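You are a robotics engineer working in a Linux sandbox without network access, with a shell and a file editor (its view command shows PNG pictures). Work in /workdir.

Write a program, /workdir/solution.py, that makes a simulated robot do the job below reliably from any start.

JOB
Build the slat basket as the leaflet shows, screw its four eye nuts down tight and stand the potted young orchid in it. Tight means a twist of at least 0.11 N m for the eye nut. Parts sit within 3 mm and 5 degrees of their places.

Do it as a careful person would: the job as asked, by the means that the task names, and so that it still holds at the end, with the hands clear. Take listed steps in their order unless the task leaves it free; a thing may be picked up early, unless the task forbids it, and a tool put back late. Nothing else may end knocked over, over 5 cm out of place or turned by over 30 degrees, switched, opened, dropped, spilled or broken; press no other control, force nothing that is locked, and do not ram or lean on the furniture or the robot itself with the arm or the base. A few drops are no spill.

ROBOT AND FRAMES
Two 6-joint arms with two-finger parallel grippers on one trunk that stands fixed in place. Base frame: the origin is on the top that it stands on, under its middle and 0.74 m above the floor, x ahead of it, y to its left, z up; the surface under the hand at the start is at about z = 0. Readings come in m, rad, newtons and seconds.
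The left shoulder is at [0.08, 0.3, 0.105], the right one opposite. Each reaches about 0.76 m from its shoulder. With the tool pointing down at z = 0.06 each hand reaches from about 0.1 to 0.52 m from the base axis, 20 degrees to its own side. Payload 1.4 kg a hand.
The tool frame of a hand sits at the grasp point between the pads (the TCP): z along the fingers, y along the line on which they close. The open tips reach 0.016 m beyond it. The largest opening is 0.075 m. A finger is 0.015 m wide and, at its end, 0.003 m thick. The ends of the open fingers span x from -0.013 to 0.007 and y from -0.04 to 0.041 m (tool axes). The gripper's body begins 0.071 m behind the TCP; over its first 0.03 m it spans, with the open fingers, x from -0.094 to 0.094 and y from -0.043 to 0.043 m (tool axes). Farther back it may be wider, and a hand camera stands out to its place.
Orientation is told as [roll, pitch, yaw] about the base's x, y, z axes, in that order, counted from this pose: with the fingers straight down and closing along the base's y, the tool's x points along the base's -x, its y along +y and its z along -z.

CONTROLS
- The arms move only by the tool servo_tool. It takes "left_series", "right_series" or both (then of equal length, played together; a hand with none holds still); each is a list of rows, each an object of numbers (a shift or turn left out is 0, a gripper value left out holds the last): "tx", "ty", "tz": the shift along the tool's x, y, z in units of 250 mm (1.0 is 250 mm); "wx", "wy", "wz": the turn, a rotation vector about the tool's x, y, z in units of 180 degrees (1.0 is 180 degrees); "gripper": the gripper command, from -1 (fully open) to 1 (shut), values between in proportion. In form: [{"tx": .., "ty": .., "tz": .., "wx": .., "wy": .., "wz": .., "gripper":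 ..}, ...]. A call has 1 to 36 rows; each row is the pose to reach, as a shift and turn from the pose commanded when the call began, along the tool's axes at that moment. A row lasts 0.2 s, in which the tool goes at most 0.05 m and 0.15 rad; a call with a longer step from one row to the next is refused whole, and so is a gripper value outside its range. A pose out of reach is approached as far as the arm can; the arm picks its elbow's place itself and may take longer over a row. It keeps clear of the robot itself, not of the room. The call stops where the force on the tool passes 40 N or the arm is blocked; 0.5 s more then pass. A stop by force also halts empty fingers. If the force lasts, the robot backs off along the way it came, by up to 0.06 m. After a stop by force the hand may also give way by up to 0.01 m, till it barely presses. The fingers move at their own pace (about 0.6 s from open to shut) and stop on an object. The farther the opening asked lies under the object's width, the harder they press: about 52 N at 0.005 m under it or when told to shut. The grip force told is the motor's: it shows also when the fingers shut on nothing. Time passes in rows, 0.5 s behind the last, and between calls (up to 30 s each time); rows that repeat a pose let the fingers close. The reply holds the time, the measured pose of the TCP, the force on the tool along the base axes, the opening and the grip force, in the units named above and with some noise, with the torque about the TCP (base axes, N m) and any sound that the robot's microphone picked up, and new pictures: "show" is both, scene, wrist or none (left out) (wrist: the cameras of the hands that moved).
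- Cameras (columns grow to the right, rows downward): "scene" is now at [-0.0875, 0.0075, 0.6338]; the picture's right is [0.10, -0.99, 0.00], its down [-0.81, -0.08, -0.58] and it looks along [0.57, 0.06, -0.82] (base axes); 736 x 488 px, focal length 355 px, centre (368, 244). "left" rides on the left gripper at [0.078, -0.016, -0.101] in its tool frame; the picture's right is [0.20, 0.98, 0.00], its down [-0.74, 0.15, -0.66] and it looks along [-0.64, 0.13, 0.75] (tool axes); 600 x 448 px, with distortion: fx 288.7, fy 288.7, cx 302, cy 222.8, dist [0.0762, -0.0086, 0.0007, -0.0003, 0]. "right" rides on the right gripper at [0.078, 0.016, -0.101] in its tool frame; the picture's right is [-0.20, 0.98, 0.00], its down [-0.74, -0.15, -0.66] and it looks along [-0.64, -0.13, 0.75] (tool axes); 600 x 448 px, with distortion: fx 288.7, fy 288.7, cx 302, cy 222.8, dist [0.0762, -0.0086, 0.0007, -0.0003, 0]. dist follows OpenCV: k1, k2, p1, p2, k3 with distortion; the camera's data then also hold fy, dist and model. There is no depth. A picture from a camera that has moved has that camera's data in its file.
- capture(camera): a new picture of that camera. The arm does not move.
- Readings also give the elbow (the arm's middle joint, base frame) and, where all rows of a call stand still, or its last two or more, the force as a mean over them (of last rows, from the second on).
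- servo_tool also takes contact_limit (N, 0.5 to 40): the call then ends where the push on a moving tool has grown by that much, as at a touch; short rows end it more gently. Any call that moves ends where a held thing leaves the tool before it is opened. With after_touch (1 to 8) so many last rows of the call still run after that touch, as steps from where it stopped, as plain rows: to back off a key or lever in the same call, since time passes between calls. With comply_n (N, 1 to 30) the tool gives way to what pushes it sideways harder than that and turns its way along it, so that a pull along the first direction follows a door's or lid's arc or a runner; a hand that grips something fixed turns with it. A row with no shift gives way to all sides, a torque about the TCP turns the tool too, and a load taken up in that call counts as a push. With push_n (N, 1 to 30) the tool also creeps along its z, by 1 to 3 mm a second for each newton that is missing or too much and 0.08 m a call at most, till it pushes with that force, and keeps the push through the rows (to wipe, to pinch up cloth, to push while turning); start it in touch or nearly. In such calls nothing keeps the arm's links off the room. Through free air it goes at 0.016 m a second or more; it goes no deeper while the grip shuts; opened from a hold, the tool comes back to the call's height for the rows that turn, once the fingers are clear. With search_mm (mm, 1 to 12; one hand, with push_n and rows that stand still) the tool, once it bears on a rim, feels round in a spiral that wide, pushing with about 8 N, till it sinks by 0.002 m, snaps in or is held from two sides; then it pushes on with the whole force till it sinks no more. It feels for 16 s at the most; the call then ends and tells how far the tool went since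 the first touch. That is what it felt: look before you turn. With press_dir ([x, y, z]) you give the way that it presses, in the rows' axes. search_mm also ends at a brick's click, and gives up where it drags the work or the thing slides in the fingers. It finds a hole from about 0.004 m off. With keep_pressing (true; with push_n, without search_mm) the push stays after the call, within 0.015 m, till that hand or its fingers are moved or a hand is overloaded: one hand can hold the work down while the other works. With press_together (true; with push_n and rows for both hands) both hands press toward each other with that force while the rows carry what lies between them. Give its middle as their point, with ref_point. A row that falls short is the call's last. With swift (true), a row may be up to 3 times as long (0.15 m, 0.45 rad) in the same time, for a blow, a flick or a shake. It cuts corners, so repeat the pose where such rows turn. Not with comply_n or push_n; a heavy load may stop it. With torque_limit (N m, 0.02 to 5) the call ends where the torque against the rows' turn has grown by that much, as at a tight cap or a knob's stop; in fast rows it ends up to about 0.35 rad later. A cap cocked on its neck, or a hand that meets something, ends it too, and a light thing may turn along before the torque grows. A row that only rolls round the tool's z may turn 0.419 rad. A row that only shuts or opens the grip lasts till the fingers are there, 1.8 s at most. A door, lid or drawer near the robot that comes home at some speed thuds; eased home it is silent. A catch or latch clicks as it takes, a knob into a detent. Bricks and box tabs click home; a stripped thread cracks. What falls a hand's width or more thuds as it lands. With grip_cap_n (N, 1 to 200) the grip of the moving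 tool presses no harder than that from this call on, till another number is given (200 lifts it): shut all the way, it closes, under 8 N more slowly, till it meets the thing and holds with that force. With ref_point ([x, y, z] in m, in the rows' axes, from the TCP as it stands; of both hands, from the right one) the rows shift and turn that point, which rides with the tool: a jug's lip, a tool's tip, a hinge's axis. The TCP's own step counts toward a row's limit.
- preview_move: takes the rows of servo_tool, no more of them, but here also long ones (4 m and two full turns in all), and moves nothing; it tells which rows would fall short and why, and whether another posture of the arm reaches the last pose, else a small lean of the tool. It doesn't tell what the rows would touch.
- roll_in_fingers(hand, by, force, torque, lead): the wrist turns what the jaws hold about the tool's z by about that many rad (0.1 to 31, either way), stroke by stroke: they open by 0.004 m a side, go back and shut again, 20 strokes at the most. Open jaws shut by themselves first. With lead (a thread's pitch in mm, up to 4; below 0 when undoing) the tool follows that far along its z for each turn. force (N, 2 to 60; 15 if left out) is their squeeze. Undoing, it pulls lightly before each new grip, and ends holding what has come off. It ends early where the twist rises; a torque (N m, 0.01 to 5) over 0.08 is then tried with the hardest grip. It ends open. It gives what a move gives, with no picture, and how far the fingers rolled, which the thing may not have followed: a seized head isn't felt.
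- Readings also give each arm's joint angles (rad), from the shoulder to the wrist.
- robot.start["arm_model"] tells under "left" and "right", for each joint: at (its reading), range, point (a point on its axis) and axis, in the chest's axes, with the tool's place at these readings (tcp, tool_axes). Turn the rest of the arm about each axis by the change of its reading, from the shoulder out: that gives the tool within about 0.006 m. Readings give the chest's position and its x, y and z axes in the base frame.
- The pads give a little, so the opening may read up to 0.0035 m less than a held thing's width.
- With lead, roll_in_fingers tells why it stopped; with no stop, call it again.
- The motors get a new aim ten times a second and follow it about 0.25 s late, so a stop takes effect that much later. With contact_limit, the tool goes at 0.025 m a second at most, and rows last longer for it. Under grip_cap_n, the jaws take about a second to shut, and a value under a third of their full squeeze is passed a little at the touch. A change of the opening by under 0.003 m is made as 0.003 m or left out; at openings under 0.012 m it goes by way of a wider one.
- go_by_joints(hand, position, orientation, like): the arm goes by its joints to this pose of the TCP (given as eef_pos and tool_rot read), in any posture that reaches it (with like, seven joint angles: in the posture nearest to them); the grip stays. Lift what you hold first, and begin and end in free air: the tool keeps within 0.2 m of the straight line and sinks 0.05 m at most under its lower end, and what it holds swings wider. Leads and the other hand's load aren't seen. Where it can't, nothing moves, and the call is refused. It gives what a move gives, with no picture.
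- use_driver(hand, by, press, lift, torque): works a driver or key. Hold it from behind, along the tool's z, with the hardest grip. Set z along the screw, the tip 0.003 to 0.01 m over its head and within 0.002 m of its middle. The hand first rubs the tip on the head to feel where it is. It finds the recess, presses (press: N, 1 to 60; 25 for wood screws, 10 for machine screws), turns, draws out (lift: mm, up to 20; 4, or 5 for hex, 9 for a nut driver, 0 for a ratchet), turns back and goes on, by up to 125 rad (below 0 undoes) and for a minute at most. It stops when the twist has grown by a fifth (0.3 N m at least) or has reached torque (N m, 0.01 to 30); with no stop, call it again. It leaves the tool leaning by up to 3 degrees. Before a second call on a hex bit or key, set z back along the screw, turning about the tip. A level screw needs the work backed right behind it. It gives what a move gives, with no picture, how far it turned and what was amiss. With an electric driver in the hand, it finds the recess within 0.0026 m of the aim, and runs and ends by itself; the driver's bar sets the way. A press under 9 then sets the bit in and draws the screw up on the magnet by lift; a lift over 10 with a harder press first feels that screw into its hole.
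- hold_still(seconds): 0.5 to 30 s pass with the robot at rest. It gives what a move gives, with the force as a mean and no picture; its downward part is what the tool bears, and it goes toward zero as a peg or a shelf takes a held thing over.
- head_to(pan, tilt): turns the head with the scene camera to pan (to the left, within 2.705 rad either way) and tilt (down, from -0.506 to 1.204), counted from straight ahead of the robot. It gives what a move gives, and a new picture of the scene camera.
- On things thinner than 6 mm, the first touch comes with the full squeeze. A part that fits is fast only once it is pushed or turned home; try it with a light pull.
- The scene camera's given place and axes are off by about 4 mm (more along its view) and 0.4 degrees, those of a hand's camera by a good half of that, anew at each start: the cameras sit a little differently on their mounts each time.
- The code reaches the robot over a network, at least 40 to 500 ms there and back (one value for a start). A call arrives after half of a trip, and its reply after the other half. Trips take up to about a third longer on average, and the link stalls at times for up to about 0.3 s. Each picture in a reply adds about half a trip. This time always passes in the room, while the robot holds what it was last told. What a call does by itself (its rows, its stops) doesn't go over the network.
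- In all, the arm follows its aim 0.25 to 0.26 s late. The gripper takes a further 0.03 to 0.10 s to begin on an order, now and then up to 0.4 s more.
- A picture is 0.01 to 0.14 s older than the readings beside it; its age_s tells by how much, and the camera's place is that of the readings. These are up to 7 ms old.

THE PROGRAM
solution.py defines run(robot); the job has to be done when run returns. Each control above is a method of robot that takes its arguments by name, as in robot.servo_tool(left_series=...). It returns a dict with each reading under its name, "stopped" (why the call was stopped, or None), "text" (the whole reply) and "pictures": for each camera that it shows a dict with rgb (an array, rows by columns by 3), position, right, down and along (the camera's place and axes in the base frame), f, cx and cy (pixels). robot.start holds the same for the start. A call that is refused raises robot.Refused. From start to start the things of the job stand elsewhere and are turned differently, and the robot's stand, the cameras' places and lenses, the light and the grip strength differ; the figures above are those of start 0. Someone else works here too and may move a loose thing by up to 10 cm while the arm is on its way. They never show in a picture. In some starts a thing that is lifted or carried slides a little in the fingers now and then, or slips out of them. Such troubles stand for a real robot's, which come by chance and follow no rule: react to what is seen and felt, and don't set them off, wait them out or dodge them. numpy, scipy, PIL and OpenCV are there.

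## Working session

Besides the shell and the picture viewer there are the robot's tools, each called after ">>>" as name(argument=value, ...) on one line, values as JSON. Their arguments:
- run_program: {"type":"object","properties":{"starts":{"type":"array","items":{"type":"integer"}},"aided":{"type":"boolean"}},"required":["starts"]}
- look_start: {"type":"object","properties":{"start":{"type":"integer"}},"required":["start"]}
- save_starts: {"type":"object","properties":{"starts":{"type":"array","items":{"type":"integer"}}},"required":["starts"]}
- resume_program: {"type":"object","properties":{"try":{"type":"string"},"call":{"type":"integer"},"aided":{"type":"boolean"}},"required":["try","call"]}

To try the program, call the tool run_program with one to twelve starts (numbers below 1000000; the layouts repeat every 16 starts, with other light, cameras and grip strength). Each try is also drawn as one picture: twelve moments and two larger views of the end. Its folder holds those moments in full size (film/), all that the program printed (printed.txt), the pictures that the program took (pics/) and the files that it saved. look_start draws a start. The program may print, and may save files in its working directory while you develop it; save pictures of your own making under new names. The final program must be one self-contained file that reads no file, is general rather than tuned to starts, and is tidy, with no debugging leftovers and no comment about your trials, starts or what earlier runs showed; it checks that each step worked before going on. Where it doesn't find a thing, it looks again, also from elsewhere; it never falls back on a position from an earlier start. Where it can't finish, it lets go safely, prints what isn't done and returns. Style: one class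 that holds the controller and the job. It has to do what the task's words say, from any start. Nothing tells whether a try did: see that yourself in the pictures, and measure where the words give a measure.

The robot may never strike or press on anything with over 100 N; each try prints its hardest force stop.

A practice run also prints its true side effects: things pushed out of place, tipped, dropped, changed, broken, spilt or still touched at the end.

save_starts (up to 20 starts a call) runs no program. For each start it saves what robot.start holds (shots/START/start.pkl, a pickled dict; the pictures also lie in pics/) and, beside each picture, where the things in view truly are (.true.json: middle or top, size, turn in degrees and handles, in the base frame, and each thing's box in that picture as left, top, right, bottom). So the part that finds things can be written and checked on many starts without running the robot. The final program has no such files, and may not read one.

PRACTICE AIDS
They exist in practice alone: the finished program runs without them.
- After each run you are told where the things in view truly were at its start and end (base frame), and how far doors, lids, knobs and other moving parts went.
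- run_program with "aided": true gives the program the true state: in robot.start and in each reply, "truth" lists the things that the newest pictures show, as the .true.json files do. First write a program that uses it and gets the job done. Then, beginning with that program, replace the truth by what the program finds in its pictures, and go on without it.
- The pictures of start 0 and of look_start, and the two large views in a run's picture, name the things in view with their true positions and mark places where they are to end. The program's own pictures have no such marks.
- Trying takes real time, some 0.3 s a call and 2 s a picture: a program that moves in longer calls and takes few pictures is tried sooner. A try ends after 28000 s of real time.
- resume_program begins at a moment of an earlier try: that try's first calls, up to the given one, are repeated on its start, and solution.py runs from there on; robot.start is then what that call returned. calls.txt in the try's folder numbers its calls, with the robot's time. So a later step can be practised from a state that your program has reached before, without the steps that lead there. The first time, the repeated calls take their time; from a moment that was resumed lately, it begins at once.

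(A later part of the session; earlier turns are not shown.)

```bash
cd /workdir; cat src/m_arm.py src/n_world.py
```

```text
class BasketBuilder:
    """Controls both arms and does the job."""

    def __init__(self, robot):
        self.robot = robot
        self.reply = robot.start
        self.arms = {hand: arm_geometry(robot.start, hand) for hand in HANDS}
        for hand, arm in self.arms.items():
            arm.shift, arm.errors, arm.doubt = np.zeros(3), np.zeros(len(ERROR_SIZES)), np.diag(ERROR_SIZES ** 2)
            arm.aim = self.read_pose(hand)
            arm.mount = inv(arm.aim) @ picture_pose(robot.start['pictures'][hand])
            arm.sightings, arm.stands, arm.shunned, arm.calibrated = [], [], [], False
            arm.load, arm.parked, arm.rests = None, False, 1
        self.basket = SimpleNamespace(form=FLOOR, shape=FLOOR.shape, pose=None, seats=[], nuts=[], loose=False)
        self.parts, self.unused, self.idle = [], dict(COUNTS), 0
        self.fixtures, self.site, self.sited = np.zeros(GRID.shape[:2], np.float32), None, False

    # ------------------------------------------------------------ readings and calibration

    def call(self, control, **arguments):
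        self.reply = {**self.reply, 'pictures': {}, **getattr(self.robot, control)(**arguments)}
        return self.reply

    def read_pose(self, hand):
        rotation = Rotation.from_euler('xyz', self.reply[hand + '_tool_rot']).as_matrix() @ DOWN
        return frame(rotation, self.reply[hand + '_eef_pos'] + self.arms[hand].shift)

    def angles(self, hand):
        arm = self.arms[hand]
        return true_angles(arm, inverse(arm, self.read_pose(hand))[0], arm.errors)

    def tool(self, hand):
        """Where the tool is, as far as the calibration tells."""
        return forward(self.arms[hand], self.angles(hand))[0]

    def opening(self, hand):
        return self.reply[hand + '_grip_width']

    def motor_angles(self, hand, angles):
        """What the motors have to read for the joints to be at these angles."""
        arm = self.arms[hand]
        read = np.array(angles, float)
        for _ in range(3):
            read = read + angles - true_angles(arm, read, arm.errors)
        return read

    def look(self, hand):
        """The hand camera's view, from the last reply if that holds one."""
        if hand not in self.reply.get('pictures', {}):
            self.call('capture', camera=hand)
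        arm, picture = self.arms[hand], self.reply['pictures'][hand]
        read = inverse(arm, frame(EYE, arm.shift) @ picture_pose(picture) @ inv(arm.mount))[0]
        view = make_view(picture, camera_pose(arm, read, arm.errors))
        view.hand, view.read = hand, read
        view.tool = forward(arm, true_angles(arm, read, arm.errors))[0]
        for side in (-1, 1):
            finger = (FINGER + [0, self.opening(hand) / 2 + 0.001, 0]) * [1, side, 1]
            cover(view, place(view.tool, finger), 3)
        cover(view, place(view.tool, RAIL), 5)
        return view

    def seen_doubt(self, view, pose, doubt):
        """Covariance of where a thing of known pose appears, owing to the arm's play and to this
        doubt about its errors."""
        arm = self.arms[view.hand]
        relative = inv(view.pose) @ pose
        slopes = np.array([offset(pose, camera_pose(arm, view.read, arm.errors + 1e-4 * one) @ relative)
                           for one in np.eye(len(ERROR_SIZES))]).T / 1e-4
        play = slopes[:, :6] * PLAY
        return slopes @ doubt @ slopes.T + play @ play.T + spread(0.001, 0.001, 0.0002, 0.0002)

    def learn_errors(self, view, fit):
        """Take in a sighting of the basket; solve anew for the arm's errors and for where the basket
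        stood in each round of sightings."""
        arm, count = self.arms[view.hand], len(ERROR_SIZES)
        noise = self.seen_doubt(view, fit.pose, 0 * arm.doubt) + inv(fit.information + inv(spread(0.1, 0.1, 0.1, 0.1)))
        arm.sightings.append((view.read, inv(view.pose) @ fit.pose, np.linalg.cholesky(inv(noise)).T, len(arm.stands) - 1))
        read, seen, weight, which = (np.array(column) for column in zip(*arm.sightings))
        guesses = np.r_[0 * ERROR_SIZES, np.ravel(arm.stands)]
        sizes = np.r_[ERROR_SIZES, [0.008, 0.008, 0.02] * len(arm.stands)]

        def misfit(scaled):
            values = guesses + sizes * scaled
            poses = camera_pose(arm, read, values[:count]) @ seen
            due = values[count:].reshape(-1, 3)[which]
            steps = np.c_[rotvec(poses[:, :3, :3] @ about(2, -due[:, 2])), poses[:, :3, 3] - due * [1, 1, 0]]
            steps = np.einsum('nij,nj->ni', weight, steps)
            return np.r_[(steps / (1 + (steps ** 2).sum(1, keepdims=True) / 30) ** 0.25).ravel(), scaled]

        result = least_squares(misfit, np.r_[arm.errors / ERROR_SIZES, np.zeros(len(sizes) - count)], max_nfev=25)
        values = guesses + sizes * result.x
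        arm.errors, arm.limits = values[:count], arm.ranges + values[:6, None]
        arm.doubt = (inv(result.jac.T @ result.jac) * np.outer(sizes, sizes))[:count, :count]
        self.basket.pose = flat(*values[-3:])

    # ------------------------------------------------------------ moving

    def servo(self, hand, poses, opening=None, after=0, look=False, free=False, **options):
        """Play these poses (as the motors read them), one a row, and change the opening after so many.
        In free air the place where the tool comes to rest tells its aim. True if nothing stopped it."""
        arm = self.arms[hand]
        for begin in range(0, len(poses), 36):
            part, rows = poses[begin:begin + 36], []
            for number, step in enumerate(inv(arm.aim) @ np.array(part), begin):
                values = np.r_[step[:3, 3] / 0.25, rotvec(step[:3, :3]) / np.pi].round(7)
                rows.append(dict(zip(('tx', 'ty', 'tz', 'wx', 'wy', 'wz'), values.tolist())))
                if opening is not None and number >= after:
                    rows[-1]['gripper'] = float(np.clip(1 - 2 * opening / WIDEST, -1, 1))
            show = 'wrist' if look and begin + 36 >= len(poses) else 'none'
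            reply = self.call('servo_tool', **{hand + '_series': rows}, show=show, **options)
            if reply['stopped'] or 'out of reach' in reply['text']:
                arm.aim, arm.rests = self.read_pose(hand), 0
                return False
            arm.aim = part[-1]
        if free:
            arm.rests += 1
            arm.aim = nudge(arm.aim, offset(arm.aim, self.read_pose(hand)) / min(arm.rests, 12))
        return True

    def set_opening(self, hand, opening, **options):
        self.servo(hand, [self.arms[hand].aim] * 3, opening, **options)

    def rows_along(self, hand, angles, pace, start):
        """Rows from a pose (as read) through these joint angles, spaced by the pace (1 is the fastest)."""
        arm = self.arms[hand]
        read = np.vstack([inverse(arm, start)[0], self.motor_angles(hand, angles)])
        fine = np.vstack([np.linspace(a, b, 20, endpoint=False) for a, b in zip(read, read[1:])] + [read[-1:]])
        poses = forward(arm, fine)[0]
        turns = norm(rotvec(poses[1:, :3, :3] @ np.swapaxes(poses[:-1, :3, :3], 1, 2)), axis=1)
        effort = np.maximum(norm(np.diff(poses[:, :3, 3], axis=0), axis=1) / 0.045, turns / 0.135)
        effort = np.r_[0, np.cumsum(effort / np.repeat(np.broadcast_to(pace, len(angles)), 20) + 1e-9)]
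        marks = np.linspace(0, effort[-1], int(effort[-1]) + 2)[1:]
        return list(forward(arm, np.array([np.interp(marks, effort, joint) for joint in fine.T]).T)[0])

    def line(self, hand, goal):
        """Joint angles along the straight way to a pose."""
        start = self.tool(hand)
        step = offset(start, goal)
        count = 1 + int(max(norm(step[:3]) / 0.1, norm(step[3:]) / 0.01))
        angles, margins = inverse(self.arms[hand], nudge(start, np.arange(1, count + 1)[:, None] / count * step))
        if margins.min() < -0.03:
            raise Setback('a pose is out of reach')
        return angles

    def move(self, hand, goal, pace=0.4, **options):
        """Go straight to a pose in free air and come to rest there."""
        rows = self.rows_along(hand, self.line(hand, goal), pace, self.arms[hand].aim)
        self.arrive(hand, rows + rows[-1:], **options)

    def arrive(self, hand, rows, **options):
        arrived = self.servo(hand, rows, free=True, **options)
        self.check_load(hand)
        if not arrived:
            self.arms[hand].shunned.append(rows[-1])
            raise Setback('the arm was stopped on its way')

    def glide(self, hand, goal, pace, **options):
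        """Go straight to a pose, keeping the tool's present lag behind its aim. True if nothing stopped it."""
        start = self.read_pose(hand)
        lag = offset(start, self.arms[hand].aim)
        rows = self.rows_along(hand, self.line(hand, goal), pace, start)
        return self.servo(hand, [nudge(row, lag) for row in rows], **options)

    def settle(self, hand, goal, within, tries):
        """Take out what is left of the way to a pose."""
        for _ in range(tries):
            miss = offset(self.tool(hand), goal)
            if norm(miss[3:5]) < within and abs(miss[5]) < 2 * within and norm(miss[:3]) < 0.01:
                return
            self.glide(hand, goal, 0.3)

    def lower(self, hand, goal, beyond, pace, limit, **options):
        """Go down to a pose and a little beyond it, till something is touched. How far above the pose that is."""
        gap = np.inf
        for _ in range(4):
            untouched = self.glide(hand, raised(goal, -beyond), pace, contact_limit=limit, **options)
            before, gap = gap, self.tool(hand)[2, 3] - goal[2, 3]
            if untouched or gap < 0.0015 or before - gap < 0.001:
                break
        return gap

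    def press(self, hand, goal):
        """Go down to a pose, or bear lightly on what is met before it, and take a picture."""
        gap = self.lower(hand, goal, 0, 0.07, 5)
        self.servo(hand, [raised(self.arms[hand].aim, -0.0016 * (gap > 0.002))], look=True)

    def check_load(self, hand):
        load = self.arms[hand].load
        if load and not -0.004 < self.opening(hand) - load.form.width < 0.004:
            self.arms[hand].load = None
            raise Setback(f'the {load.form.kind} is not in the fingers')
    # ------------------------------------------------------------ finding things

    def things(self, but=None):
        """The basket and the loose parts, as far as they stand on the table."""
        loads = [but, *(arm.load for arm in self.arms.values())]
        return [thing for thing in (self.basket, *self.parts)
                if thing.pose is not None and all(thing is not load for load in loads)]

    def forget(self, thing):
        self.parts = [part for part in self.parts if part is not thing]

    def missing(self, kind):
        return max(self.unused[kind] - sum(part.form.kind == kind for part in self.parts), 0)

    def hide_robot(self, view):
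        """Mark what the head's column and the arms hide from a camera."""
        if not view.hand:
            cover(view, np.vstack([end + 0.04 * BALL for end in np.array([(0, 0, 0), (-0.1, 0, 0.35)])]), 2)
        for hand, arm in self.arms.items():
            if hand != view.hand:
                tool, joints = forward(arm, self.angles(hand))
                cover(view, np.vstack([arm.base + z * UP + 0.048 * BALL for z in (0, 0.095)]), 2)
            if not view.hand:
                for ends in zip(joints, joints[1:]):
                    cover(view, np.vstack([end + 0.045 * BALL for end in ends]), 2)
                cover(view, place(tool, np.vstack([PALM, FINGER_EDGES])), 2)

    def within_reach(self):
        nearest = np.min([norm(GRID - arm.base, axis=2) for arm in self.arms.values()], axis=0)
        return (nearest < 0.68) & (GRID[..., 0] > -0.1)

    def find_basket(self, view):
        """The basket's pose as this view shows it, or None. Its last known place is tried first."""
        basket = self.basket

        def guesses():
            if basket.pose is not None:
                yield [basket.pose]
            level = FLOOR_TOP + LAYER * len(basket.seats) / 4
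            for foot in sightings(view, FLOOR.patch, ANY, level, self.within_reach(), 5):
                yield [foot @ flat(0, 0, quarter * np.pi / 2) for quarter in range(4 if basket.seats else 2)]

        for poses in guesses():
            fits = [locate(view, basket.shape, pose, spread(0.01, 0.08, 0.008, 0.001)) for pose in poses]
            best = max(filter(None, fits), key=merit, default=None)
            if best and merit(best) > FOUND:
                return grounded(best.pose)
        return None

    def find_parts(self, view):
        """Add the loose parts that this view shows to those already known."""
        def hide(thing):
            for piece in thing.shape.pieces:
                cover(view, place(thing.pose, piece), 1)

        for thing in self.things():
            hide(thing)
        for kind, forms in FORMS.items():
            if self.missing(kind):
                form = forms[0]
                feet = sightings(view, form.patch, form.colour, form.level, self.within_reach(), self.missing(kind) + 4)
                found = filter(None, (identify(view, forms, foot) for foot in feet))
                for part in sorted(found, key=lambda part: -part.merit):
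                    alone = all(apart(part.pose, thing.pose) > 0.015 for thing in self.things())
                    if alone and self.missing(kind) and part.merit > FOUND:
                        self.parts.append(part)
                        hide(part)

    def scene_view(self, pan, tilt):
        picture = self.call('head_to', pan=pan, tilt=tilt)['pictures']['scene']
        view = make_view(picture, picture_pose(picture))
        self.hide_robot(view)
        return view

    def may_be_there(self, view, part):
        """Whether a known part is hidden from this view, or seen in its place."""
        others = [(other.shape, other.pose) for other in self.things(but=part)]
        if in_sight(view, place(part.pose, np.vstack(part.shape.pieces)), others).mean() < 0.7:
            return True
        found = identify(view, [part.form], grounded(part.pose @ inv(part.form.rest)))
        return bool(found) and found.merit > FOUND and apart(found.pose, part.pose) < 0.02

    def survey(self):
        """Find the basket, the loose parts and whatever else stands on the table."""
        for hand in HANDS:
            self.park(hand)
        for pan, tilt in ((0.0, 1.0), (0.3, 0.85), (-0.3, 1.15)):
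            view = self.scene_view(pan, tilt)
            pose = self.find_basket(view)
            if pose is not None:
                break
        else:
            raise Setback('the basket is not to be seen')
        self.basket.pose, self.site = pose, pose if self.sited else self.site
        self.parts = [part for part in self.parts if self.may_be_there(view, part)]
        self.find_parts(view)
        self.fixtures = fixtures(view)
        for hand in HANDS:
            if any(self.missing(kind) for kind in COUNTS):
                self.search(hand)

    def search(self, hand):
        """Look for the parts that are still missing with a hand's camera, all round its arm."""
        arm = self.arms[hand]
        self.calibrate(hand)
        for swing in np.sign(arm.base[1]) * np.array([-0.5, 0.3, 1.1, -1.2]):
            reach, lean = np.meshgrid([0.16, 0.22, 0.28], [0, 0.3, -0.3])
            poses = flat(*arm.base[:2], swing) @ frame(about(1, -lean.ravel()) @ DOWN, np.outer(reach, EYE[0]) + 0.16 * UP)
            costs = self.rate(hand, poses, WIDEST, self.field())
            if costs.min() < 4 and any(self.missing(kind) for kind in COUNTS):
                self.travel(hand, poses[costs.argmin()], WIDEST, look=True)
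                view = self.look(hand)
                self.hide_robot(view)
                self.find_parts(view)

    def beside(self, pose, but):
        """Shapes and poses of the tall things near a pose."""
        return [(thing.shape, thing.pose) for thing in self.things(but)
                if thing.form.kind in ('floor', 'orchid') and apart(thing.pose, pose) < 0.2]

    def sight(self, view, thing, side, yaw):
        """The fit of a thing in a hand's view, within these errors of its known pose; or None."""
        arm, others = self.arms[view.hand], self.beside(thing.pose, thing)
        if arm.load:
            others.append((arm.load.shape, view.tool @ arm.load.held))
        doubt = self.seen_doubt(view, thing.pose, arm.doubt) + spread(0.003, yaw, side, 0.001)
        fit = locate(view, thing.shape, thing.pose, doubt, others)
        return fit if fit and merit(fit) > 1.3 else None

    def sight_load(self, view):
        """Find out how the load sits in the fingers."""
        self.check_load(view.hand)
        load = self.arms[view.hand].load
        axes = np.kron(np.eye(2), view.tool[:3, :3])
        doubt = axes @ np.diag(np.square(load.form.play)) @ axes.T
        for start, widen in ((load.taken, 1), (load.held, 1 if load.form.kind == 'nut' else 16)):
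            fit = locate(view, load.shape, view.tool @ start, widen * doubt, self.beside(view.tool, load))
            if fit:
                load.held = inv(view.tool) @ fit.pose
                return True
        return False

    def calibrate(self, hand):
        """Learn an arm's errors by looking at the basket from postures as unlike as can be. The arm's
        foot is then taken to stand so that it sees the basket where the other cameras do."""
        arm, basket = self.arms[hand], self.basket
        if arm.calibrated:
            return
        bearing = np.arctan2(*(basket.pose[:2, 3] - arm.base[:2])[::-1])
        yaw, tilt, lean, back, height = np.array(list(itertools.product(
            bearing + np.arange(-3, 4) * 0.45, (0, 0.3, 0.6), (-0.35, 0, 0.35), (-0.02, 0.06, 0.14, 0.22), (0.145, 0.18)))).T
        poses = flat(*basket.pose[:2, 3], yaw) @ frame(about(1, -tilt) @ about(0, lean) @ DOWN, np.c_[-back, 0 * back, height])
        middles = place(inv(poses @ arm.mount), basket.pose[None, :3, 3] + FLOOR_TOP * UP)[:, 0]
        costs = self.rate(hand, poses, WIDEST, self.field()) + 8 * norm(middles, axis=1)
        costs[(abs(middles[:, :2]) > middles[:, 2:] * [0.5, 0.45]).any(1)] = np.inf
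        angles, unlike = inverse(arm, poses)[0], np.full(len(poses), 1.5)
        arm.stands.append([*basket.pose[:2, 3], yaw_of(basket.pose)])
        first, wanted, seen = basket.pose, 3 if len(arm.sightings) > 3 else 5, 0
        for _ in range(wanted + 2):
            best = (costs - 2 * unlike).argmin()
            if seen == wanted or costs[best] > 12:
                break
            unlike, costs[best] = np.minimum(unlike, norm((angles - angles[best]) * [2, 2, 2, 2, 2, 1], axis=1)), np.inf
            self.travel(hand, poses[best], WIDEST, look=True)
            view = self.look(hand)
            fit = self.sight(view, basket, 0.003 if seen else 0.008, 0.02)
            if fit:
                self.learn_errors(view, fit)
                seen += 1
        if seen < 3:
            raise Setback('the basket is not where it was seen')
        shift = first[:3, 3] - basket.pose[:3, 3]
        arm.base, arm.shift, arm.calibrated = arm.base + shift, arm.shift + shift, True
        arm.aim, basket.pose = frame(EYE, shift) @ arm.aim, frame(EYE, shift) @ basket.pose
```

```bash
cd /workdir; cat src/o_plan.py
```

```text
    # ------------------------------------------------------------ finding room

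    def field(self, things=None, table=0.0, extra=()):
        """Height maps of the fixtures, the robot's feet and these things, grown by each of the margins."""
        heights = np.maximum(self.fixtures, np.float32(table))
        for x, top in ((0, 0.12), (-0.03, 0.22), (-0.06, 0.6)):  # the head's column leans back
            stamp(heights, 0.055 * BALL + (x, 0, top))
        for arm in self.arms.values():
            stamp(heights, arm.base + 0.055 * BALL + 0.1 * UP)
            stamp(heights, arm.base + np.sign(BALL) * [0.035, 0.1, 0.003])
        things = self.things() if things is None else things
        for shape, pose in [*((thing.shape, thing.pose) for thing in things), *extra]:
            for piece in shape.pieces:
                stamp(heights, place(pose, piece))
        return [cv2.dilate(heights + np.float32(margin) * (heights > 0), disc(margin)) for margin in MARGINS]

    def crowding(self, hand, angles, opening, field, load=None):
        """The cost of how near hand, arm and load come to other things in these postures."""
        tool, joints = forward(self.arms[hand], angles)
        carried = [PALM] + [(FINGER_EDGES + [0, opening / 2, 0]) * [1, side, 1] for side in (-1, 1)]
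        if load:
            carried.append(place(load.held, np.vstack(load.shape.pieces)))
        links = (joints[:, 1:, None] + 0.045 * BALL[8:]).reshape(len(angles), 18, 3)
        return closeness(np.concatenate([place(tool, np.vstack(carried)), links], axis=1), field)

    def rate(self, hand, poses, opening=0.0, field=None):
        """The cost of tool poses: for being near the arm's limits or near a pose that has failed, for
        folding the arm tightly, and for being crowded. It is infinite out of reach."""
        arm = self.arms[hand]
        angles, margins = inverse(arm, poses)
        reached = margins > 0.05
        costs = np.where(reached, 0.08 / np.maximum(margins, 0.05) + 15 * np.maximum(angles[..., 2] - 2.35, 0), np.inf)
        for failed in arm.shunned:
            costs += 4 * (norm((poses - failed) * [1, 1, 1, 6], axis=(-2, -1)) < 0.45)
        if field is not None:
            costs[reached] += self.crowding(hand, angles[reached], opening, field)
        return costs

    def ladder(self, hand, pose):
        """Heights and joint angles of steps up from a pose, with the tool leaned outward and drawn in
        no more than its reach demands."""
        arm = self.arms[hand]
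        outward = unit((pose[:3, 3] - arm.base) * [1, 1, 0])
        lean, draw = (values.ravel() for values in np.meshgrid(np.arange(0, 1, 0.04), np.arange(0, 0.3, 0.01)))
        heights, rungs = [pose[2, 3]], [inverse(arm, pose)[0]]
        for lift in np.arange(0.02, 0.3 - pose[2, 3], 0.02):
            steps = np.c_[np.outer(lean, np.cross(outward, UP)), lift * UP - np.outer(draw, outward)]
            angles, margins = inverse(arm, nudge(pose, steps))
            costs = np.where(margins > 0.03, lean + 6 * draw, np.inf)
            if np.isfinite(costs.min()):
                heights.append(pose[2, 3] + lift)
                rungs.append(angles[costs.argmin()])
        return np.array(heights), np.array(rungs)

    def travel(self, hand, goal, opening=None, look=False):
        """Go to a pose, or with None to the parking posture, as low as whatever stands in between allows."""
        arm = self.arms[hand]
        if goal is not None:
            self.park(HANDS[hand == HANDS[0]])
        parking = np.ones(1), PARKED[None]
        ladders = (self.ladder(hand, self.tool(hand)) if self.tool(hand)[2, 3] < 0.3 else (np.ones(1), self.angles(hand)[None]),
                   parking if goal is None else self.ladder(hand, goal))
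        field, ways = self.field(table=0.001), []
        for height in np.arange(0.04, 0.32, 0.02):
            up, down = (rungs[:np.searchsorted(heights, height) + 1] for heights, rungs in ladders)
            across = np.linspace(up[-1], down[-1], 40)
            costs = self.crowding(hand, across, max(self.opening(hand), opening or 0), field, arm.load)
            ways.append((costs.max() + 4 * costs.mean() + 2 * height, up[1:], across[-1:], down[-2::-1]))
        _, up, across, down = min(ways, key=lambda way: way[0])
        pace = np.r_[[0.7] * len(up), 1, [0.7] * len(down)]
        rows = self.rows_along(hand, np.vstack([up, across, down]), pace, arm.aim)
        arm.parked = False
        self.arrive(hand, rows + rows[-1:] * look, opening=opening, after=len(rows) // 2, look=look)
        arm.parked = goal is None

    def park(self, hand):
        if not self.arms[hand].parked:
            self.travel(hand, None)

    # ------------------------------------------------------------ choosing

    def ways(self, kind):
        """The places that a thing of this kind can take next, and for each the poses that it has to pass."""
        if kind == 'floor':
            return [None, None], np.array([self.site @ flat(0, 0, flip, [0, 0.03]) for flip in (0, np.pi)])
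        places, poses = zip(*ways_in(kind, self.basket.seats, self.basket.nuts))
        return places, self.site @ np.array(poses)

    def way_costs(self, hand, holds, poses, opening, field):
        """The cost of each way for each hold."""
        return self.rate(hand, poses @ inv(holds)[:, None, None], opening, field).mean(2)

    def grip_costs(self, form, poses, field):
        """By hand, pose and grip: the cost of picking a thing up there, and of getting it to its place from that hold."""
        costs, beside = [], self.field([part for part in self.parts if part.form is not form])
        for hand in HANDS:
            after = np.where(form.fit, 0.0, DETOUR)
            if form.becomes:
                after += DETOUR
            else:
                way = self.way_costs(hand, form.holds[form.fit], self.ways(form.kind)[1], form.width + 0.012, beside)
                after[form.fit] = np.minimum(way.min(1), DETOUR)
            tools = poses[:, None] @ form.grips
            costs.append(after + form.costs + 0.3 * self.arms[hand].parked + self.rate(hand, tools, form.opening, field)
                         + self.rate(hand, raised(tools, form.hovers[0])) / 2)
        return np.array(costs)

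    def choose_grip(self, things):
        """The hand, thing and grip that cost least. If all are hemmed in, a neighbour of theirs is chosen."""
        neighbours = [part for part in self.parts if 0 < min(apart(part.pose, thing.pose) for thing in things) < 0.16]
        for group in (things, neighbours):
            costs = np.array([self.best_grip(thing) for thing in group]).reshape(-1, 3)
            if costs[:, 0].min(initial=np.inf) < BLOCKED:
                best = costs[:, 0].argmin()
                return HANDS[int(costs[best, 1])], group[best], int(costs[best, 2])
        raise Setback(f'there is no way to grip the {things[0].form.kind}')

    def best_grip(self, thing):
        costs = self.grip_costs(thing.form, thing.pose[None], self.field(self.things(but=thing)))[:, 0]
        return costs.min(), *np.unravel_index(costs.argmin(), costs.shape)

    def choose_way(self, hand, kind):
        """The place that the load is to take and its pose there (in the site's frame); None if it
        isn't of this kind, or if the hand can't get it there from this hold."""
        load = self.arms[hand].load
        if load.form.kind != kind or load.form.becomes or not load.form.fit[load.grip]:
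            return None
        places, poses = self.ways(load.form.kind)
        costs = self.way_costs(hand, load.held[None], poses, load.form.width + 0.012, self.field(self.parts))[0]
        return (places[costs.argmin()], inv(self.site) @ poses[costs.argmin(), 0]) if costs.min() < 2 * DETOUR else None

    def choose_spot(self, hand):
        """A clear spot for the load from which it is easy to go on: the form it will rest in, its
        foot, and its pose as it is let go."""
        load, rng = self.arms[hand].load, np.random.default_rng(0)
        tipped = load.form.becomes and load.form.fit[load.grip]
        form, releases = (load.form.becomes, load.form.release) if tipped else (load.form, load.form.rest[None])
        field = self.field(extra=[(BUILT, self.site)])
        feet = flat(*rng.uniform((0.05, -0.55, 0), (0.55, 0.55, 2 * np.pi), (4000, 3)).T)
        costs = 2 * closeness(place(feet @ form.rest, np.vstack(form.shape.pieces)), field)
        costs += np.where(apart(feet, load.pose) < 0.12, 3, apart(feet, self.tool(hand)))
        feet, costs = feet[costs < 12], costs[costs < 12]
        tools = feet[:, None] @ releases @ inv(load.held)
        putting = self.rate(hand, tools, load.form.opening, field) + self.rate(hand, raised(tools, 0.03)) / 2
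        costs += putting.min(1)
        few = np.argsort(costs + rng.uniform(0, 3, len(costs)))[:200]
        costs = costs[few] + self.grip_costs(form, feet[few] @ form.rest, field).min((0, 2))
        if not costs.min(initial=np.inf) < BLOCKED + DETOUR:
            raise Setback(f'there is no room for the {form.kind}')
        best = few[costs.argmin()]
        return form, feet[best], feet[best] @ releases[putting[best].argmin()]

    def in_the_way(self, site):
        """The parts that lie where the basket would stand, or that its walls would make hard to grip."""
        fields = self.field([], extra=[(BUILT, site)]), self.field([])

        def hindrance(part):
            form, points = part.form, place(inv(site) @ part.pose, np.vstack(part.shape.pieces))
            walled, free = (min((self.rate(hand, part.pose @ form.grips, form.opening, field) + form.costs + DETOUR * ~form.fit).min()
                                for hand in HANDS) for field in fields)
            return (abs(points[:, :2]).max(1) < LENGTH / 2 + 0.022).any() or walled > free + DETOUR + 1
        return [part for part in self.parts if apart(part.pose, site) < 0.22 and hindrance(part)]

    def choose_site(self):
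        """Where to build: there the arms reach all seats and rods well, and little has to be moved."""
        x, y, yaw = (values.ravel() for values in np.meshgrid(
            np.arange(0.2, 0.29, 0.015), np.arange(-0.12, 0.13, 0.03), np.arange(0, np.pi, np.pi / 12)))
        sites, field = np.concatenate([self.basket.pose[None], flat(x, y, yaw)]), self.field([])
        costs = np.r_[0, np.full(len(x), 3.0)] + closeness(place(sites, np.vstack(FLOOR.shape.pieces)), field)
        for kind, (form, *_) in reversed(FORMS.items()):
            ways, holds = ways_in(kind, [], []), form.holds[form.fit & (form.costs < 0.2)]
            holds = holds[np.unique(holds[:, :3, 2].round(2), axis=0, return_index=True)[1]]
            for spot in {spot for spot, _ in ways}:
                poses = np.array([poses for where, poses in ways if where == spot][::1 + (len(ways) > 20)])
                tools = sites[:, None, None, None] @ (poses @ inv(holds)[:, None, None])
                each = np.array([self.rate(hand, tools, form.width, field).mean(3).min((1, 2)) for hand in HANDS])
                costs += np.minimum(each.min(0), 20) + 0.25 * np.minimum(each.max(0), 3)
                sites, costs = sites[costs < costs.min() + 10], costs[costs < costs.min() + 10]
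        return min(zip(sites, costs), key=lambda site: site[1] + 1.5 * len(self.in_the_way(site[0])))[0]
```

```bash
cd /workdir; cat src/p_job.py
```

```text
    # ------------------------------------------------------------ picking up and putting down

    def take(self, hand, thing, grip):
        """Grip a thing and lift it a little. False if it doesn't lie as it was thought to."""
        form = thing.form
        hold, side, yaw = form.grips[grip], 0.009, 0.1
        self.travel(hand, raised(thing.pose @ hold, form.hovers[0]), form.opening, look=True)
        for hover in form.hovers[1:] + form.hovers[-1:] * 3:
            view, expected = self.look(hand), thing.pose
            fit = self.sight(view, thing, side, yaw)
            if not fit:
                self.arms[hand].shunned.append(thing.pose @ hold)
                self.find_again(view, thing)
                return False
            thing.pose, side, yaw = fit.pose, 0.002, 0.03
            if self.turned_over(view, thing) or apart(fit.pose, expected) > 0.03:
                return False
            miss = offset(self.tool(hand), raised(thing.pose @ hold, hover))
            if norm(miss[3:]) < 0.01 and norm(miss[:3]) < 0.15:
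                break
            self.move(hand, raised(thing.pose @ hold, hover), look=True)
        self.grasp(hand, thing, grip)
        self.move(hand, raised(thing.pose @ hold, min(form.hovers[0], 0.035)), look=True)
        self.sight_load(self.look(hand))
        return True

    def grasp(self, hand, thing, grip):
        """From just above a thing, grip it."""
        arm, form = self.arms[hand], thing.form
        goal = thing.pose @ form.grips[grip]
        self.move(hand, raised(goal, 0.013))
        self.settle(hand, raised(goal, 0.013), 0.0012, 2)
        gap = self.lower(hand, goal, 0.003, 0.05, 3) if form.touch else self.lower(hand, goal, 0, 0.12, 8)
        if gap > (0.006 if form.touch else 0.004):
            arm.shunned.append(goal)
            raise Setback(f'the fingers met something at the {form.kind}')
        self.set_opening(hand, 0, grip_cap_n=form.squeeze)
        self.forget(thing)
        arm.load, thing.grip = thing, grip
        thing.held = thing.taken = gripped(form, inv(self.tool(hand)) @ thing.pose)
        self.check_load(hand)

    def turned_over(self, view, thing):
        """Whether a slat's holes show that it lies on another face than was thought; it is then noted so."""
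        darkness = holes_show(view, thing.pose) if 'slat' in thing.form.kind else None
        if darkness is None or (darkness < 0.35) == bool(thing.form.becomes):
            return False
        foot = grounded(thing.pose @ inv(thing.form.rest))
        thing.form = FORMS[thing.form.kind][int(darkness < 0.35)]
        thing.pose = foot @ thing.form.rest
        return True

    def find_again(self, view, thing):
        """Look for a part, which isn't where it was expected, in the rest of the hand's view."""
        count = len(self.parts)
        self.forget(thing)
        if thing is not self.basket:
            self.hide_robot(view)
            self.find_parts(view)
        if thing is self.basket or len(self.parts) < count:
            raise Setback(f'the {thing.form.kind} is not where it was seen')

    def pick_up(self, choices):
        """Take up the easiest of the things that a function lists, and tell with which hand."""
        for _ in range(6):
            if not choices():
                raise Setback('a part is not to be found')
            hand, thing, grip = self.choose_grip(choices())
            if not self.arms[hand].calibrated:
                self.calibrate(hand)
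            elif self.take(hand, thing, grip):
                return hand
        raise Setback('a part could not be picked up')

    def lay(self, hand, pose):
        """Set the load down on the table in this pose and let it go."""
        load = self.arms[hand].load
        self.travel(hand, raised(pose @ inv(load.held), 0.03), look=True)
        self.sight_load(self.look(hand))
        goal = pose @ inv(load.held)
        self.move(hand, raised(goal, 0.01))
        if self.lower(hand, goal, 0.008, 0.05, 3) > 0.009:
            self.arms[hand].shunned.append(goal)
            raise Setback(f'something lies under the {load.form.kind}')
        self.let_go(hand, load.form.opening)

    def let_go(self, hand, opening):
        self.check_load(hand)
        self.set_opening(hand, opening)
        self.arms[hand].load = None

    def put_down(self, hand):
        """Put the load where it is out of the way and easy to go on with."""
        part = self.arms[hand].load
        form, foot, release = self.choose_spot(hand)
        self.lay(hand, release)
        part.form, part.pose = form, foot @ form.rest
        if part is not self.basket:
            self.parts.append(part)

    # ------------------------------------------------------------ the steps of the job

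    def set_up_floor(self):
        """Clear a site that both arms reach and stand the basket's floor on it."""
        basket = self.basket
        if self.site is None:
            self.site = self.choose_site()
        turned = abs(wrap(yaw_of(self.site) - yaw_of(basket.pose), np.pi))
        if self.in_the_way(self.site):
            self.put_down(self.pick_up(lambda: self.in_the_way(self.site)))
        elif apart(self.site, basket.pose) < 0.012 and turned < 0.15:
            self.site, self.sited = basket.pose, True
        else:
            hand = self.pick_up(lambda: [basket])
            way = self.choose_way(hand, 'floor')
            if not way:
                return self.put_down(hand)
            self.lay(hand, self.site @ way[1])
            basket.pose = self.site @ way[1]
            for arm in self.arms.values():
                arm.calibrated = False
            self.calibrate(hand)

    def add(self, kind):
        """Bring a part into the basket, or a step nearer to that."""
        hand = self.pick_up(lambda: [part for part in self.parts if part.form.kind == kind])
        way = self.choose_way(hand, kind)
        if not way:
            return self.put_down(hand)
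        {'nut': self.mount_nut, 'orchid': self.stand_orchid}.get(kind, self.thread_slat)(hand, *way)

    def note(self, kind, count=1):
        """Note that the basket has gained a part, or lost one."""
        self.unused[kind] -= count
        self.basket.shape = basket_shape(self.basket.seats, self.basket.nuts)

    def sight_basket(self, view, doubt):
        """The basket's pose as a hand's view shows it, within this distance of its known one."""
        fit = self.sight(view, self.basket, doubt, 10 * doubt)
        if not fit:
            raise Setback('the basket is not where it was seen')
        self.site = self.basket.pose = grounded(fit.pose)
        return fit.pose

    def compare(self, hand, doubt=0.002):
        """Find the load and the basket in the hand's view. Tells the basket's pose as seen, and the load's in its frame."""
        view = self.look(hand)
        self.sight_load(view)
        basket = self.sight_basket(view, doubt)
        return basket, inv(basket) @ view.tool @ self.arms[hand].load.held

    def bring_over(self, hand, pose, within=0.002):
        """Carry the load to a pose in the basket's frame, and tell the basket's pose as seen from there."""
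        load = self.arms[hand].load
        self.travel(hand, self.basket.pose @ raised(pose, 0.004) @ inv(load.held), look=True)
        for doubt in (0.006, 0.002, 0.002):
            basket, found = self.compare(hand, doubt)
            miss = offset(found, pose)
            if norm(miss[3:5]) < within and norm(miss[:3]) < 0.03:
                break
            self.move(hand, basket @ pose @ inv(load.held), look=True)
        return basket

    def onto_rods(self, hand, pose, holes, entered, tries):
        """Lower the load, which has holes in its underside, onto the rods' tips until they have entered
        to under a height. Its pose (in the basket's frame) has these holes on the table. Each new try
        makes up for the misses so far and goes a little to another side. Tells the basket's pose, or
        None if they don't enter."""
        arm, bias = self.arms[hand], np.zeros(2)
        basket = self.bring_over(hand, raised(pose, ROD_TOP + 0.007))
        for attempt in range(tries):
            aside = bias + 0.0006 * np.sqrt(max(attempt - 1, 0)) * about(2, 2.4 * attempt)[:2, 0]
            goal = basket @ flat(*aside) @ pose @ inv(arm.load.held)
            self.settle(hand, raised(goal, ROD_TOP + 0.003), 0.0005, 3)
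            self.press(hand, raised(goal, ROD_TOP - 0.009))
            basket, found = self.compare(hand)
            misses = place(found, holes) - place(pose, holes)
            if misses[:, 2].max() < entered and norm(misses[:, :2], axis=1).max() < 0.0025:
                return basket
            bias = np.clip((bias + aside - misses[:, :2].mean(0)) / 2, -0.002, 0.002)
            self.glide(hand, raised(self.tool(hand), ROD_TOP + 0.005 - misses[:, 2].min()), 0.2)
        return None

    def thread_slat(self, hand, seat, pose):
        """Slide the held slat down two rods into its seat."""
        load, holes = self.arms[hand].load, np.array([(-SPAN, 0, -LAYER), (SPAN, 0, -LAYER)]) / 2
        basket = self.onto_rods(hand, raised(pose, LAYER / 2 - pose[2, 3]), holes, ROD_TOP - 0.004, 8)
        if basket is None:
            raise Setback('the slat does not go onto the rods')
        gap = self.lower(hand, basket @ pose @ inv(load.held), 0, 0.2, 10)
        if gap > 0.004:
            raise Setback('the slat sticks on the rods')
        self.let_go(hand, 0.03)
        self.basket.seats.append(seat)
        self.note(load.form.kind)

    def mount_nut(self, hand, rod, pose):
        """Set the held nut on a rod's tip and screw it down."""
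        pose = grounded(pose)
        for _ in range(3):
            self.gauge(hand, flat(-0.018 * np.sign(pose[0, 3]), 0, 0, STACK_TOP) @ pose)
            if self.onto_rods(hand, pose, np.zeros((1, 3)), ROD_TOP - 0.001, 3) is not None:
                self.basket.nuts.append(rod)
                self.note('nut')
                return self.screw(hand, 0.0)
        raise Setback('the nut does not go onto its rod')

    def gauge(self, hand, pose):
        """Stand the held nut on a top slat. A picture tells only on which ray it lies; its height there tells where."""
        arm, nut = self.arms[hand], self.arms[hand].load
        basket = self.bring_over(hand, raised(pose, 0.014), 0.004)
        self.press(hand, basket @ raised(pose, -0.008) @ inv(nut.held))
        basket, found = self.compare(hand)
        eye = place(found @ inv(nut.held), arm.mount[:3, 3])
        ray = found[:3, 3] - eye
        if abs(found[2, 3] - STACK_TOP) < 0.007:
            nut.held = nut.taken = nut.held @ inv(found) @ frame(found[:3, :3], eye + ray * (STACK_TOP - eye[2]) / ray[2])
        self.glide(hand, raised(self.tool(hand), 0.014), 0.2)

    def screw(self, hand, angle):
        """Turn the held nut, which is this far into a half turn, down until it is tight. While it turns
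        the hand bears on it, slanting toward the basket's middle, or the basket would turn along."""
        arm, nut = self.arms[hand], self.arms[hand].load
        axis = self.tool(hand) @ nut.held
        axis = flat(*axis[:2, 3], yaw_of(axis) + angle, axis[2, 3])
        wanted = PUSH * (UP - 0.15 * unit((self.basket.pose - axis)[:3, 3] * [1, 1, 0]))
        sinks = np.array([-0.005 * UP, 0 * UP])  # of the aim: a fixed part, and one that turns with the hand
        arm.load, self.basket.loose, stops = None, True, 0

        def sweep(end, step=1.0, sunk=False):
            angles = np.linspace(angle, end, 2 + int(abs(end - angle) / step))
            shifts = frame(EYE, sunk * (sinks[0] + about(2, -angles) @ sinks[1]))
            tools = shifts @ axis @ flat(0, 0, -angles) @ inv(nut.held)
            return list(forward(arm, self.motor_angles(hand, inverse(arm, tools)[0]))[0])

        def bear(end, step=1.0, **limit):
            """Turn on to an angle with the aim sunk, and learn from the force how to sink it. Tells the twist."""
            nonlocal angle
            rows = sweep(end, step, True)
            if self.servo(hand, [arm.aim] + rows + rows[-1:], 0, swift=True, **limit):
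                angle, miss = end, np.clip((self.reply[hand + '_force'] - wanted) / STIFFNESS, -0.003, 0.003) / 2
                sinks[:] = np.clip(sinks + [miss, about(2, angle) @ miss], (-0.005, -0.005, -0.011), 0.005)
            else:
                angle += wrap(yaw_of(axis) - yaw_of(self.tool(hand) @ nut.held) - angle)
                sinks[:] *= 1 if self.twisted() else 0.7
            if abs(self.opening(hand) - nut.form.width) > 0.002:
                raise Setback('the fingers missed the eye of the nut')
            return self.reply[hand + '_wrist_torque'][2]

        def lean():
            for _ in range(3):
                bear(angle)
                if norm(self.reply[hand + '_force'] - wanted) < 0.25 * PUSH:
                    return

        def wring():
            """Turn on in small steps. Tells the twist that is reached, as a mean of two readings."""
            lean()
            twists = [bear(angle + 0.11, 0.04)]
            while len(twists) < 2 or len(twists) < 4 and np.mean(twists[-2:]) < TIGHT:
                twists.append(bear(angle + 0.11, 0.04))
            return np.mean(sorted(twists)[-2:])

        for _ in range(24):
            lean()
            bear(np.pi, 0.25, torque_limit=SEATED)
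            stops = stops + 1 if self.twisted() else 0
            tight = stops > 0 and wring() > SEATED / stops
            if tight or angle > np.pi - 0.3:
                self.servo(hand, sweep(angle) + ([] if tight else sweep(angle - np.pi, 0.42)), 0.038, after=1, swift=True)
                angle -= np.pi
            if tight:
                self.basket.loose = False
                return
        raise Setback('the nut does not come tight')

    def twisted(self):
        """Whether the last move was ended by its limit on the torque."""
        return 'torque' in (self.reply['stopped'] or '')

    def resume_nut(self):
        """Grip the last nut, which was let go before it was tight, and go on screwing it down."""
        basket, form = self.basket, FORMS['nut'][0]
        ways = np.array([poses for _, poses in ways_in('nut', [], set(range(4)) - {basket.nuts[-1]})])
        costs = [self.way_costs(hand, form.holds[:1], basket.pose @ ways, 0.038, self.field(self.parts))[0] for hand in HANDS]
        side, way = np.unravel_index(np.argmin(costs), np.shape(costs))
        hand, start = HANDS[side], raised(ways[way, 1], -0.005)
        self.calibrate(hand)
        self.travel(hand, raised(basket.pose @ start @ form.grips[0], 0.03), 0.038, look=True)
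        view = self.look(hand)
        start = self.sight_basket(view, 0.006) @ start
        fits = [locate(view, form.shape, start @ flat(0, 0, -angle), spread(0.02, 0.15, 0.001, 0.002))
                for angle in np.arange(12) * np.pi / 12]
        fit = max(filter(None, fits), key=merit, default=None)
        if not fit or merit(fit) < FOUND:
            basket.nuts, basket.loose = basket.nuts[:-1], False
            self.note('nut', -1)
            raise Setback('the nut has come off its rod')
        angle = (yaw_of(start) - yaw_of(fit.pose)) % np.pi
        pose = flat(*fit.pose[:2, 3], yaw_of(start) - angle, fit.pose[2, 3])
        self.grasp(hand, SimpleNamespace(form=form, shape=form.shape, pose=pose), 0)
        self.screw(hand, angle)

    def stand_orchid(self, hand, _, pose):
        """Lower the held pot onto the middle of the basket's floor. It counts as a loose part until it is seen there."""
        pot = self.arms[hand].load
        basket = self.bring_over(hand, raised(pose, 0.1))
        self.move(hand, basket @ raised(pose, 0.012) @ inv(pot.held), look=True)
        basket, _ = self.compare(hand)
        goal = basket @ pose @ inv(pot.held)
        self.settle(hand, raised(goal, 0.005), 0.0006, 3)
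        if self.lower(hand, goal, 0.005, 0.04, 3) > 0.005:
            raise Setback('something lies under the orchid')
        self.let_go(hand, 0.068)
        pot.pose = basket @ pose
        self.parts.append(pot)
        self.move(hand, raised(goal, 0.03), look=True)
        view = self.look(hand)
        basket = self.sight_basket(view, 0.002)
        fit = locate(view, pot.shape, basket @ pose, spread(0.004, 0.001, 0.003, 0.0005), [(self.basket.shape, basket)])
        if fit and norm(place(inv(basket), fit.pose[:3, 3])[:2]) < 0.0018 + 0.0003 * self.idle:
            self.note('orchid')

    # ------------------------------------------------------------ the whole job

    def next_step(self):
        """What has to be done next, as a method with its arguments."""
        if not self.sited:
            return self.set_up_floor,
        if self.basket.loose:
            return self.resume_nut,
        if len(self.basket.seats) < 8:
            return self.add, layer_kind(len(self.basket.seats) // 2)
        return self.add, 'nut' if self.unused['nut'] else 'orchid'

    def empty_hands(self):
        for hand, arm in self.arms.items():
            if arm.load:
                self.put_down(hand)
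            elif self.opening(hand) < FLOOR.opening:
                self.set_opening(hand, FLOOR.opening)

    def finish(self):
        """Let go of everything and take the arms out of the way."""
        self.empty_hands()
        for hand in HANDS:
            self.park(hand)

    def attempt(self, action, *arguments):
        """Do something, and tell whether it went well."""
        try:
            action(*arguments)
        except (Setback, self.robot.Refused, ValueError, cv2.error) as trouble:
            print(f'Setback: {trouble}.')
            return False
        return True

    def undone(self):
        """What is left to do, in words."""
        return [f'{count} x {kind} to put in' for kind, count in self.unused.items() if count] + [
            'a nut to screw tight'] * self.basket.loose

    def build(self):
        """Take step after step, and look round anew after each setback."""
        well = False
        while self.undone() and self.idle < PATIENCE:
            before = self.sited, self.undone()
            well = (well or self.attempt(self.empty_hands) and self.attempt(self.survey)) and self.attempt(*self.next_step())
            self.idle = self.idle + 1 if before == (self.sited, self.undone()) else 0
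        if not any(self.attempt(self.finish) for _ in range(3)):
            for hand in HANDS:
                self.attempt(self.set_opening, hand, WIDEST)
        print(f"Not done: {', '.join(self.undone())}." if self.undone() else 'The basket is built and the orchid stands in it.')


def run(robot):
    BasketBuilder(robot).build()
```

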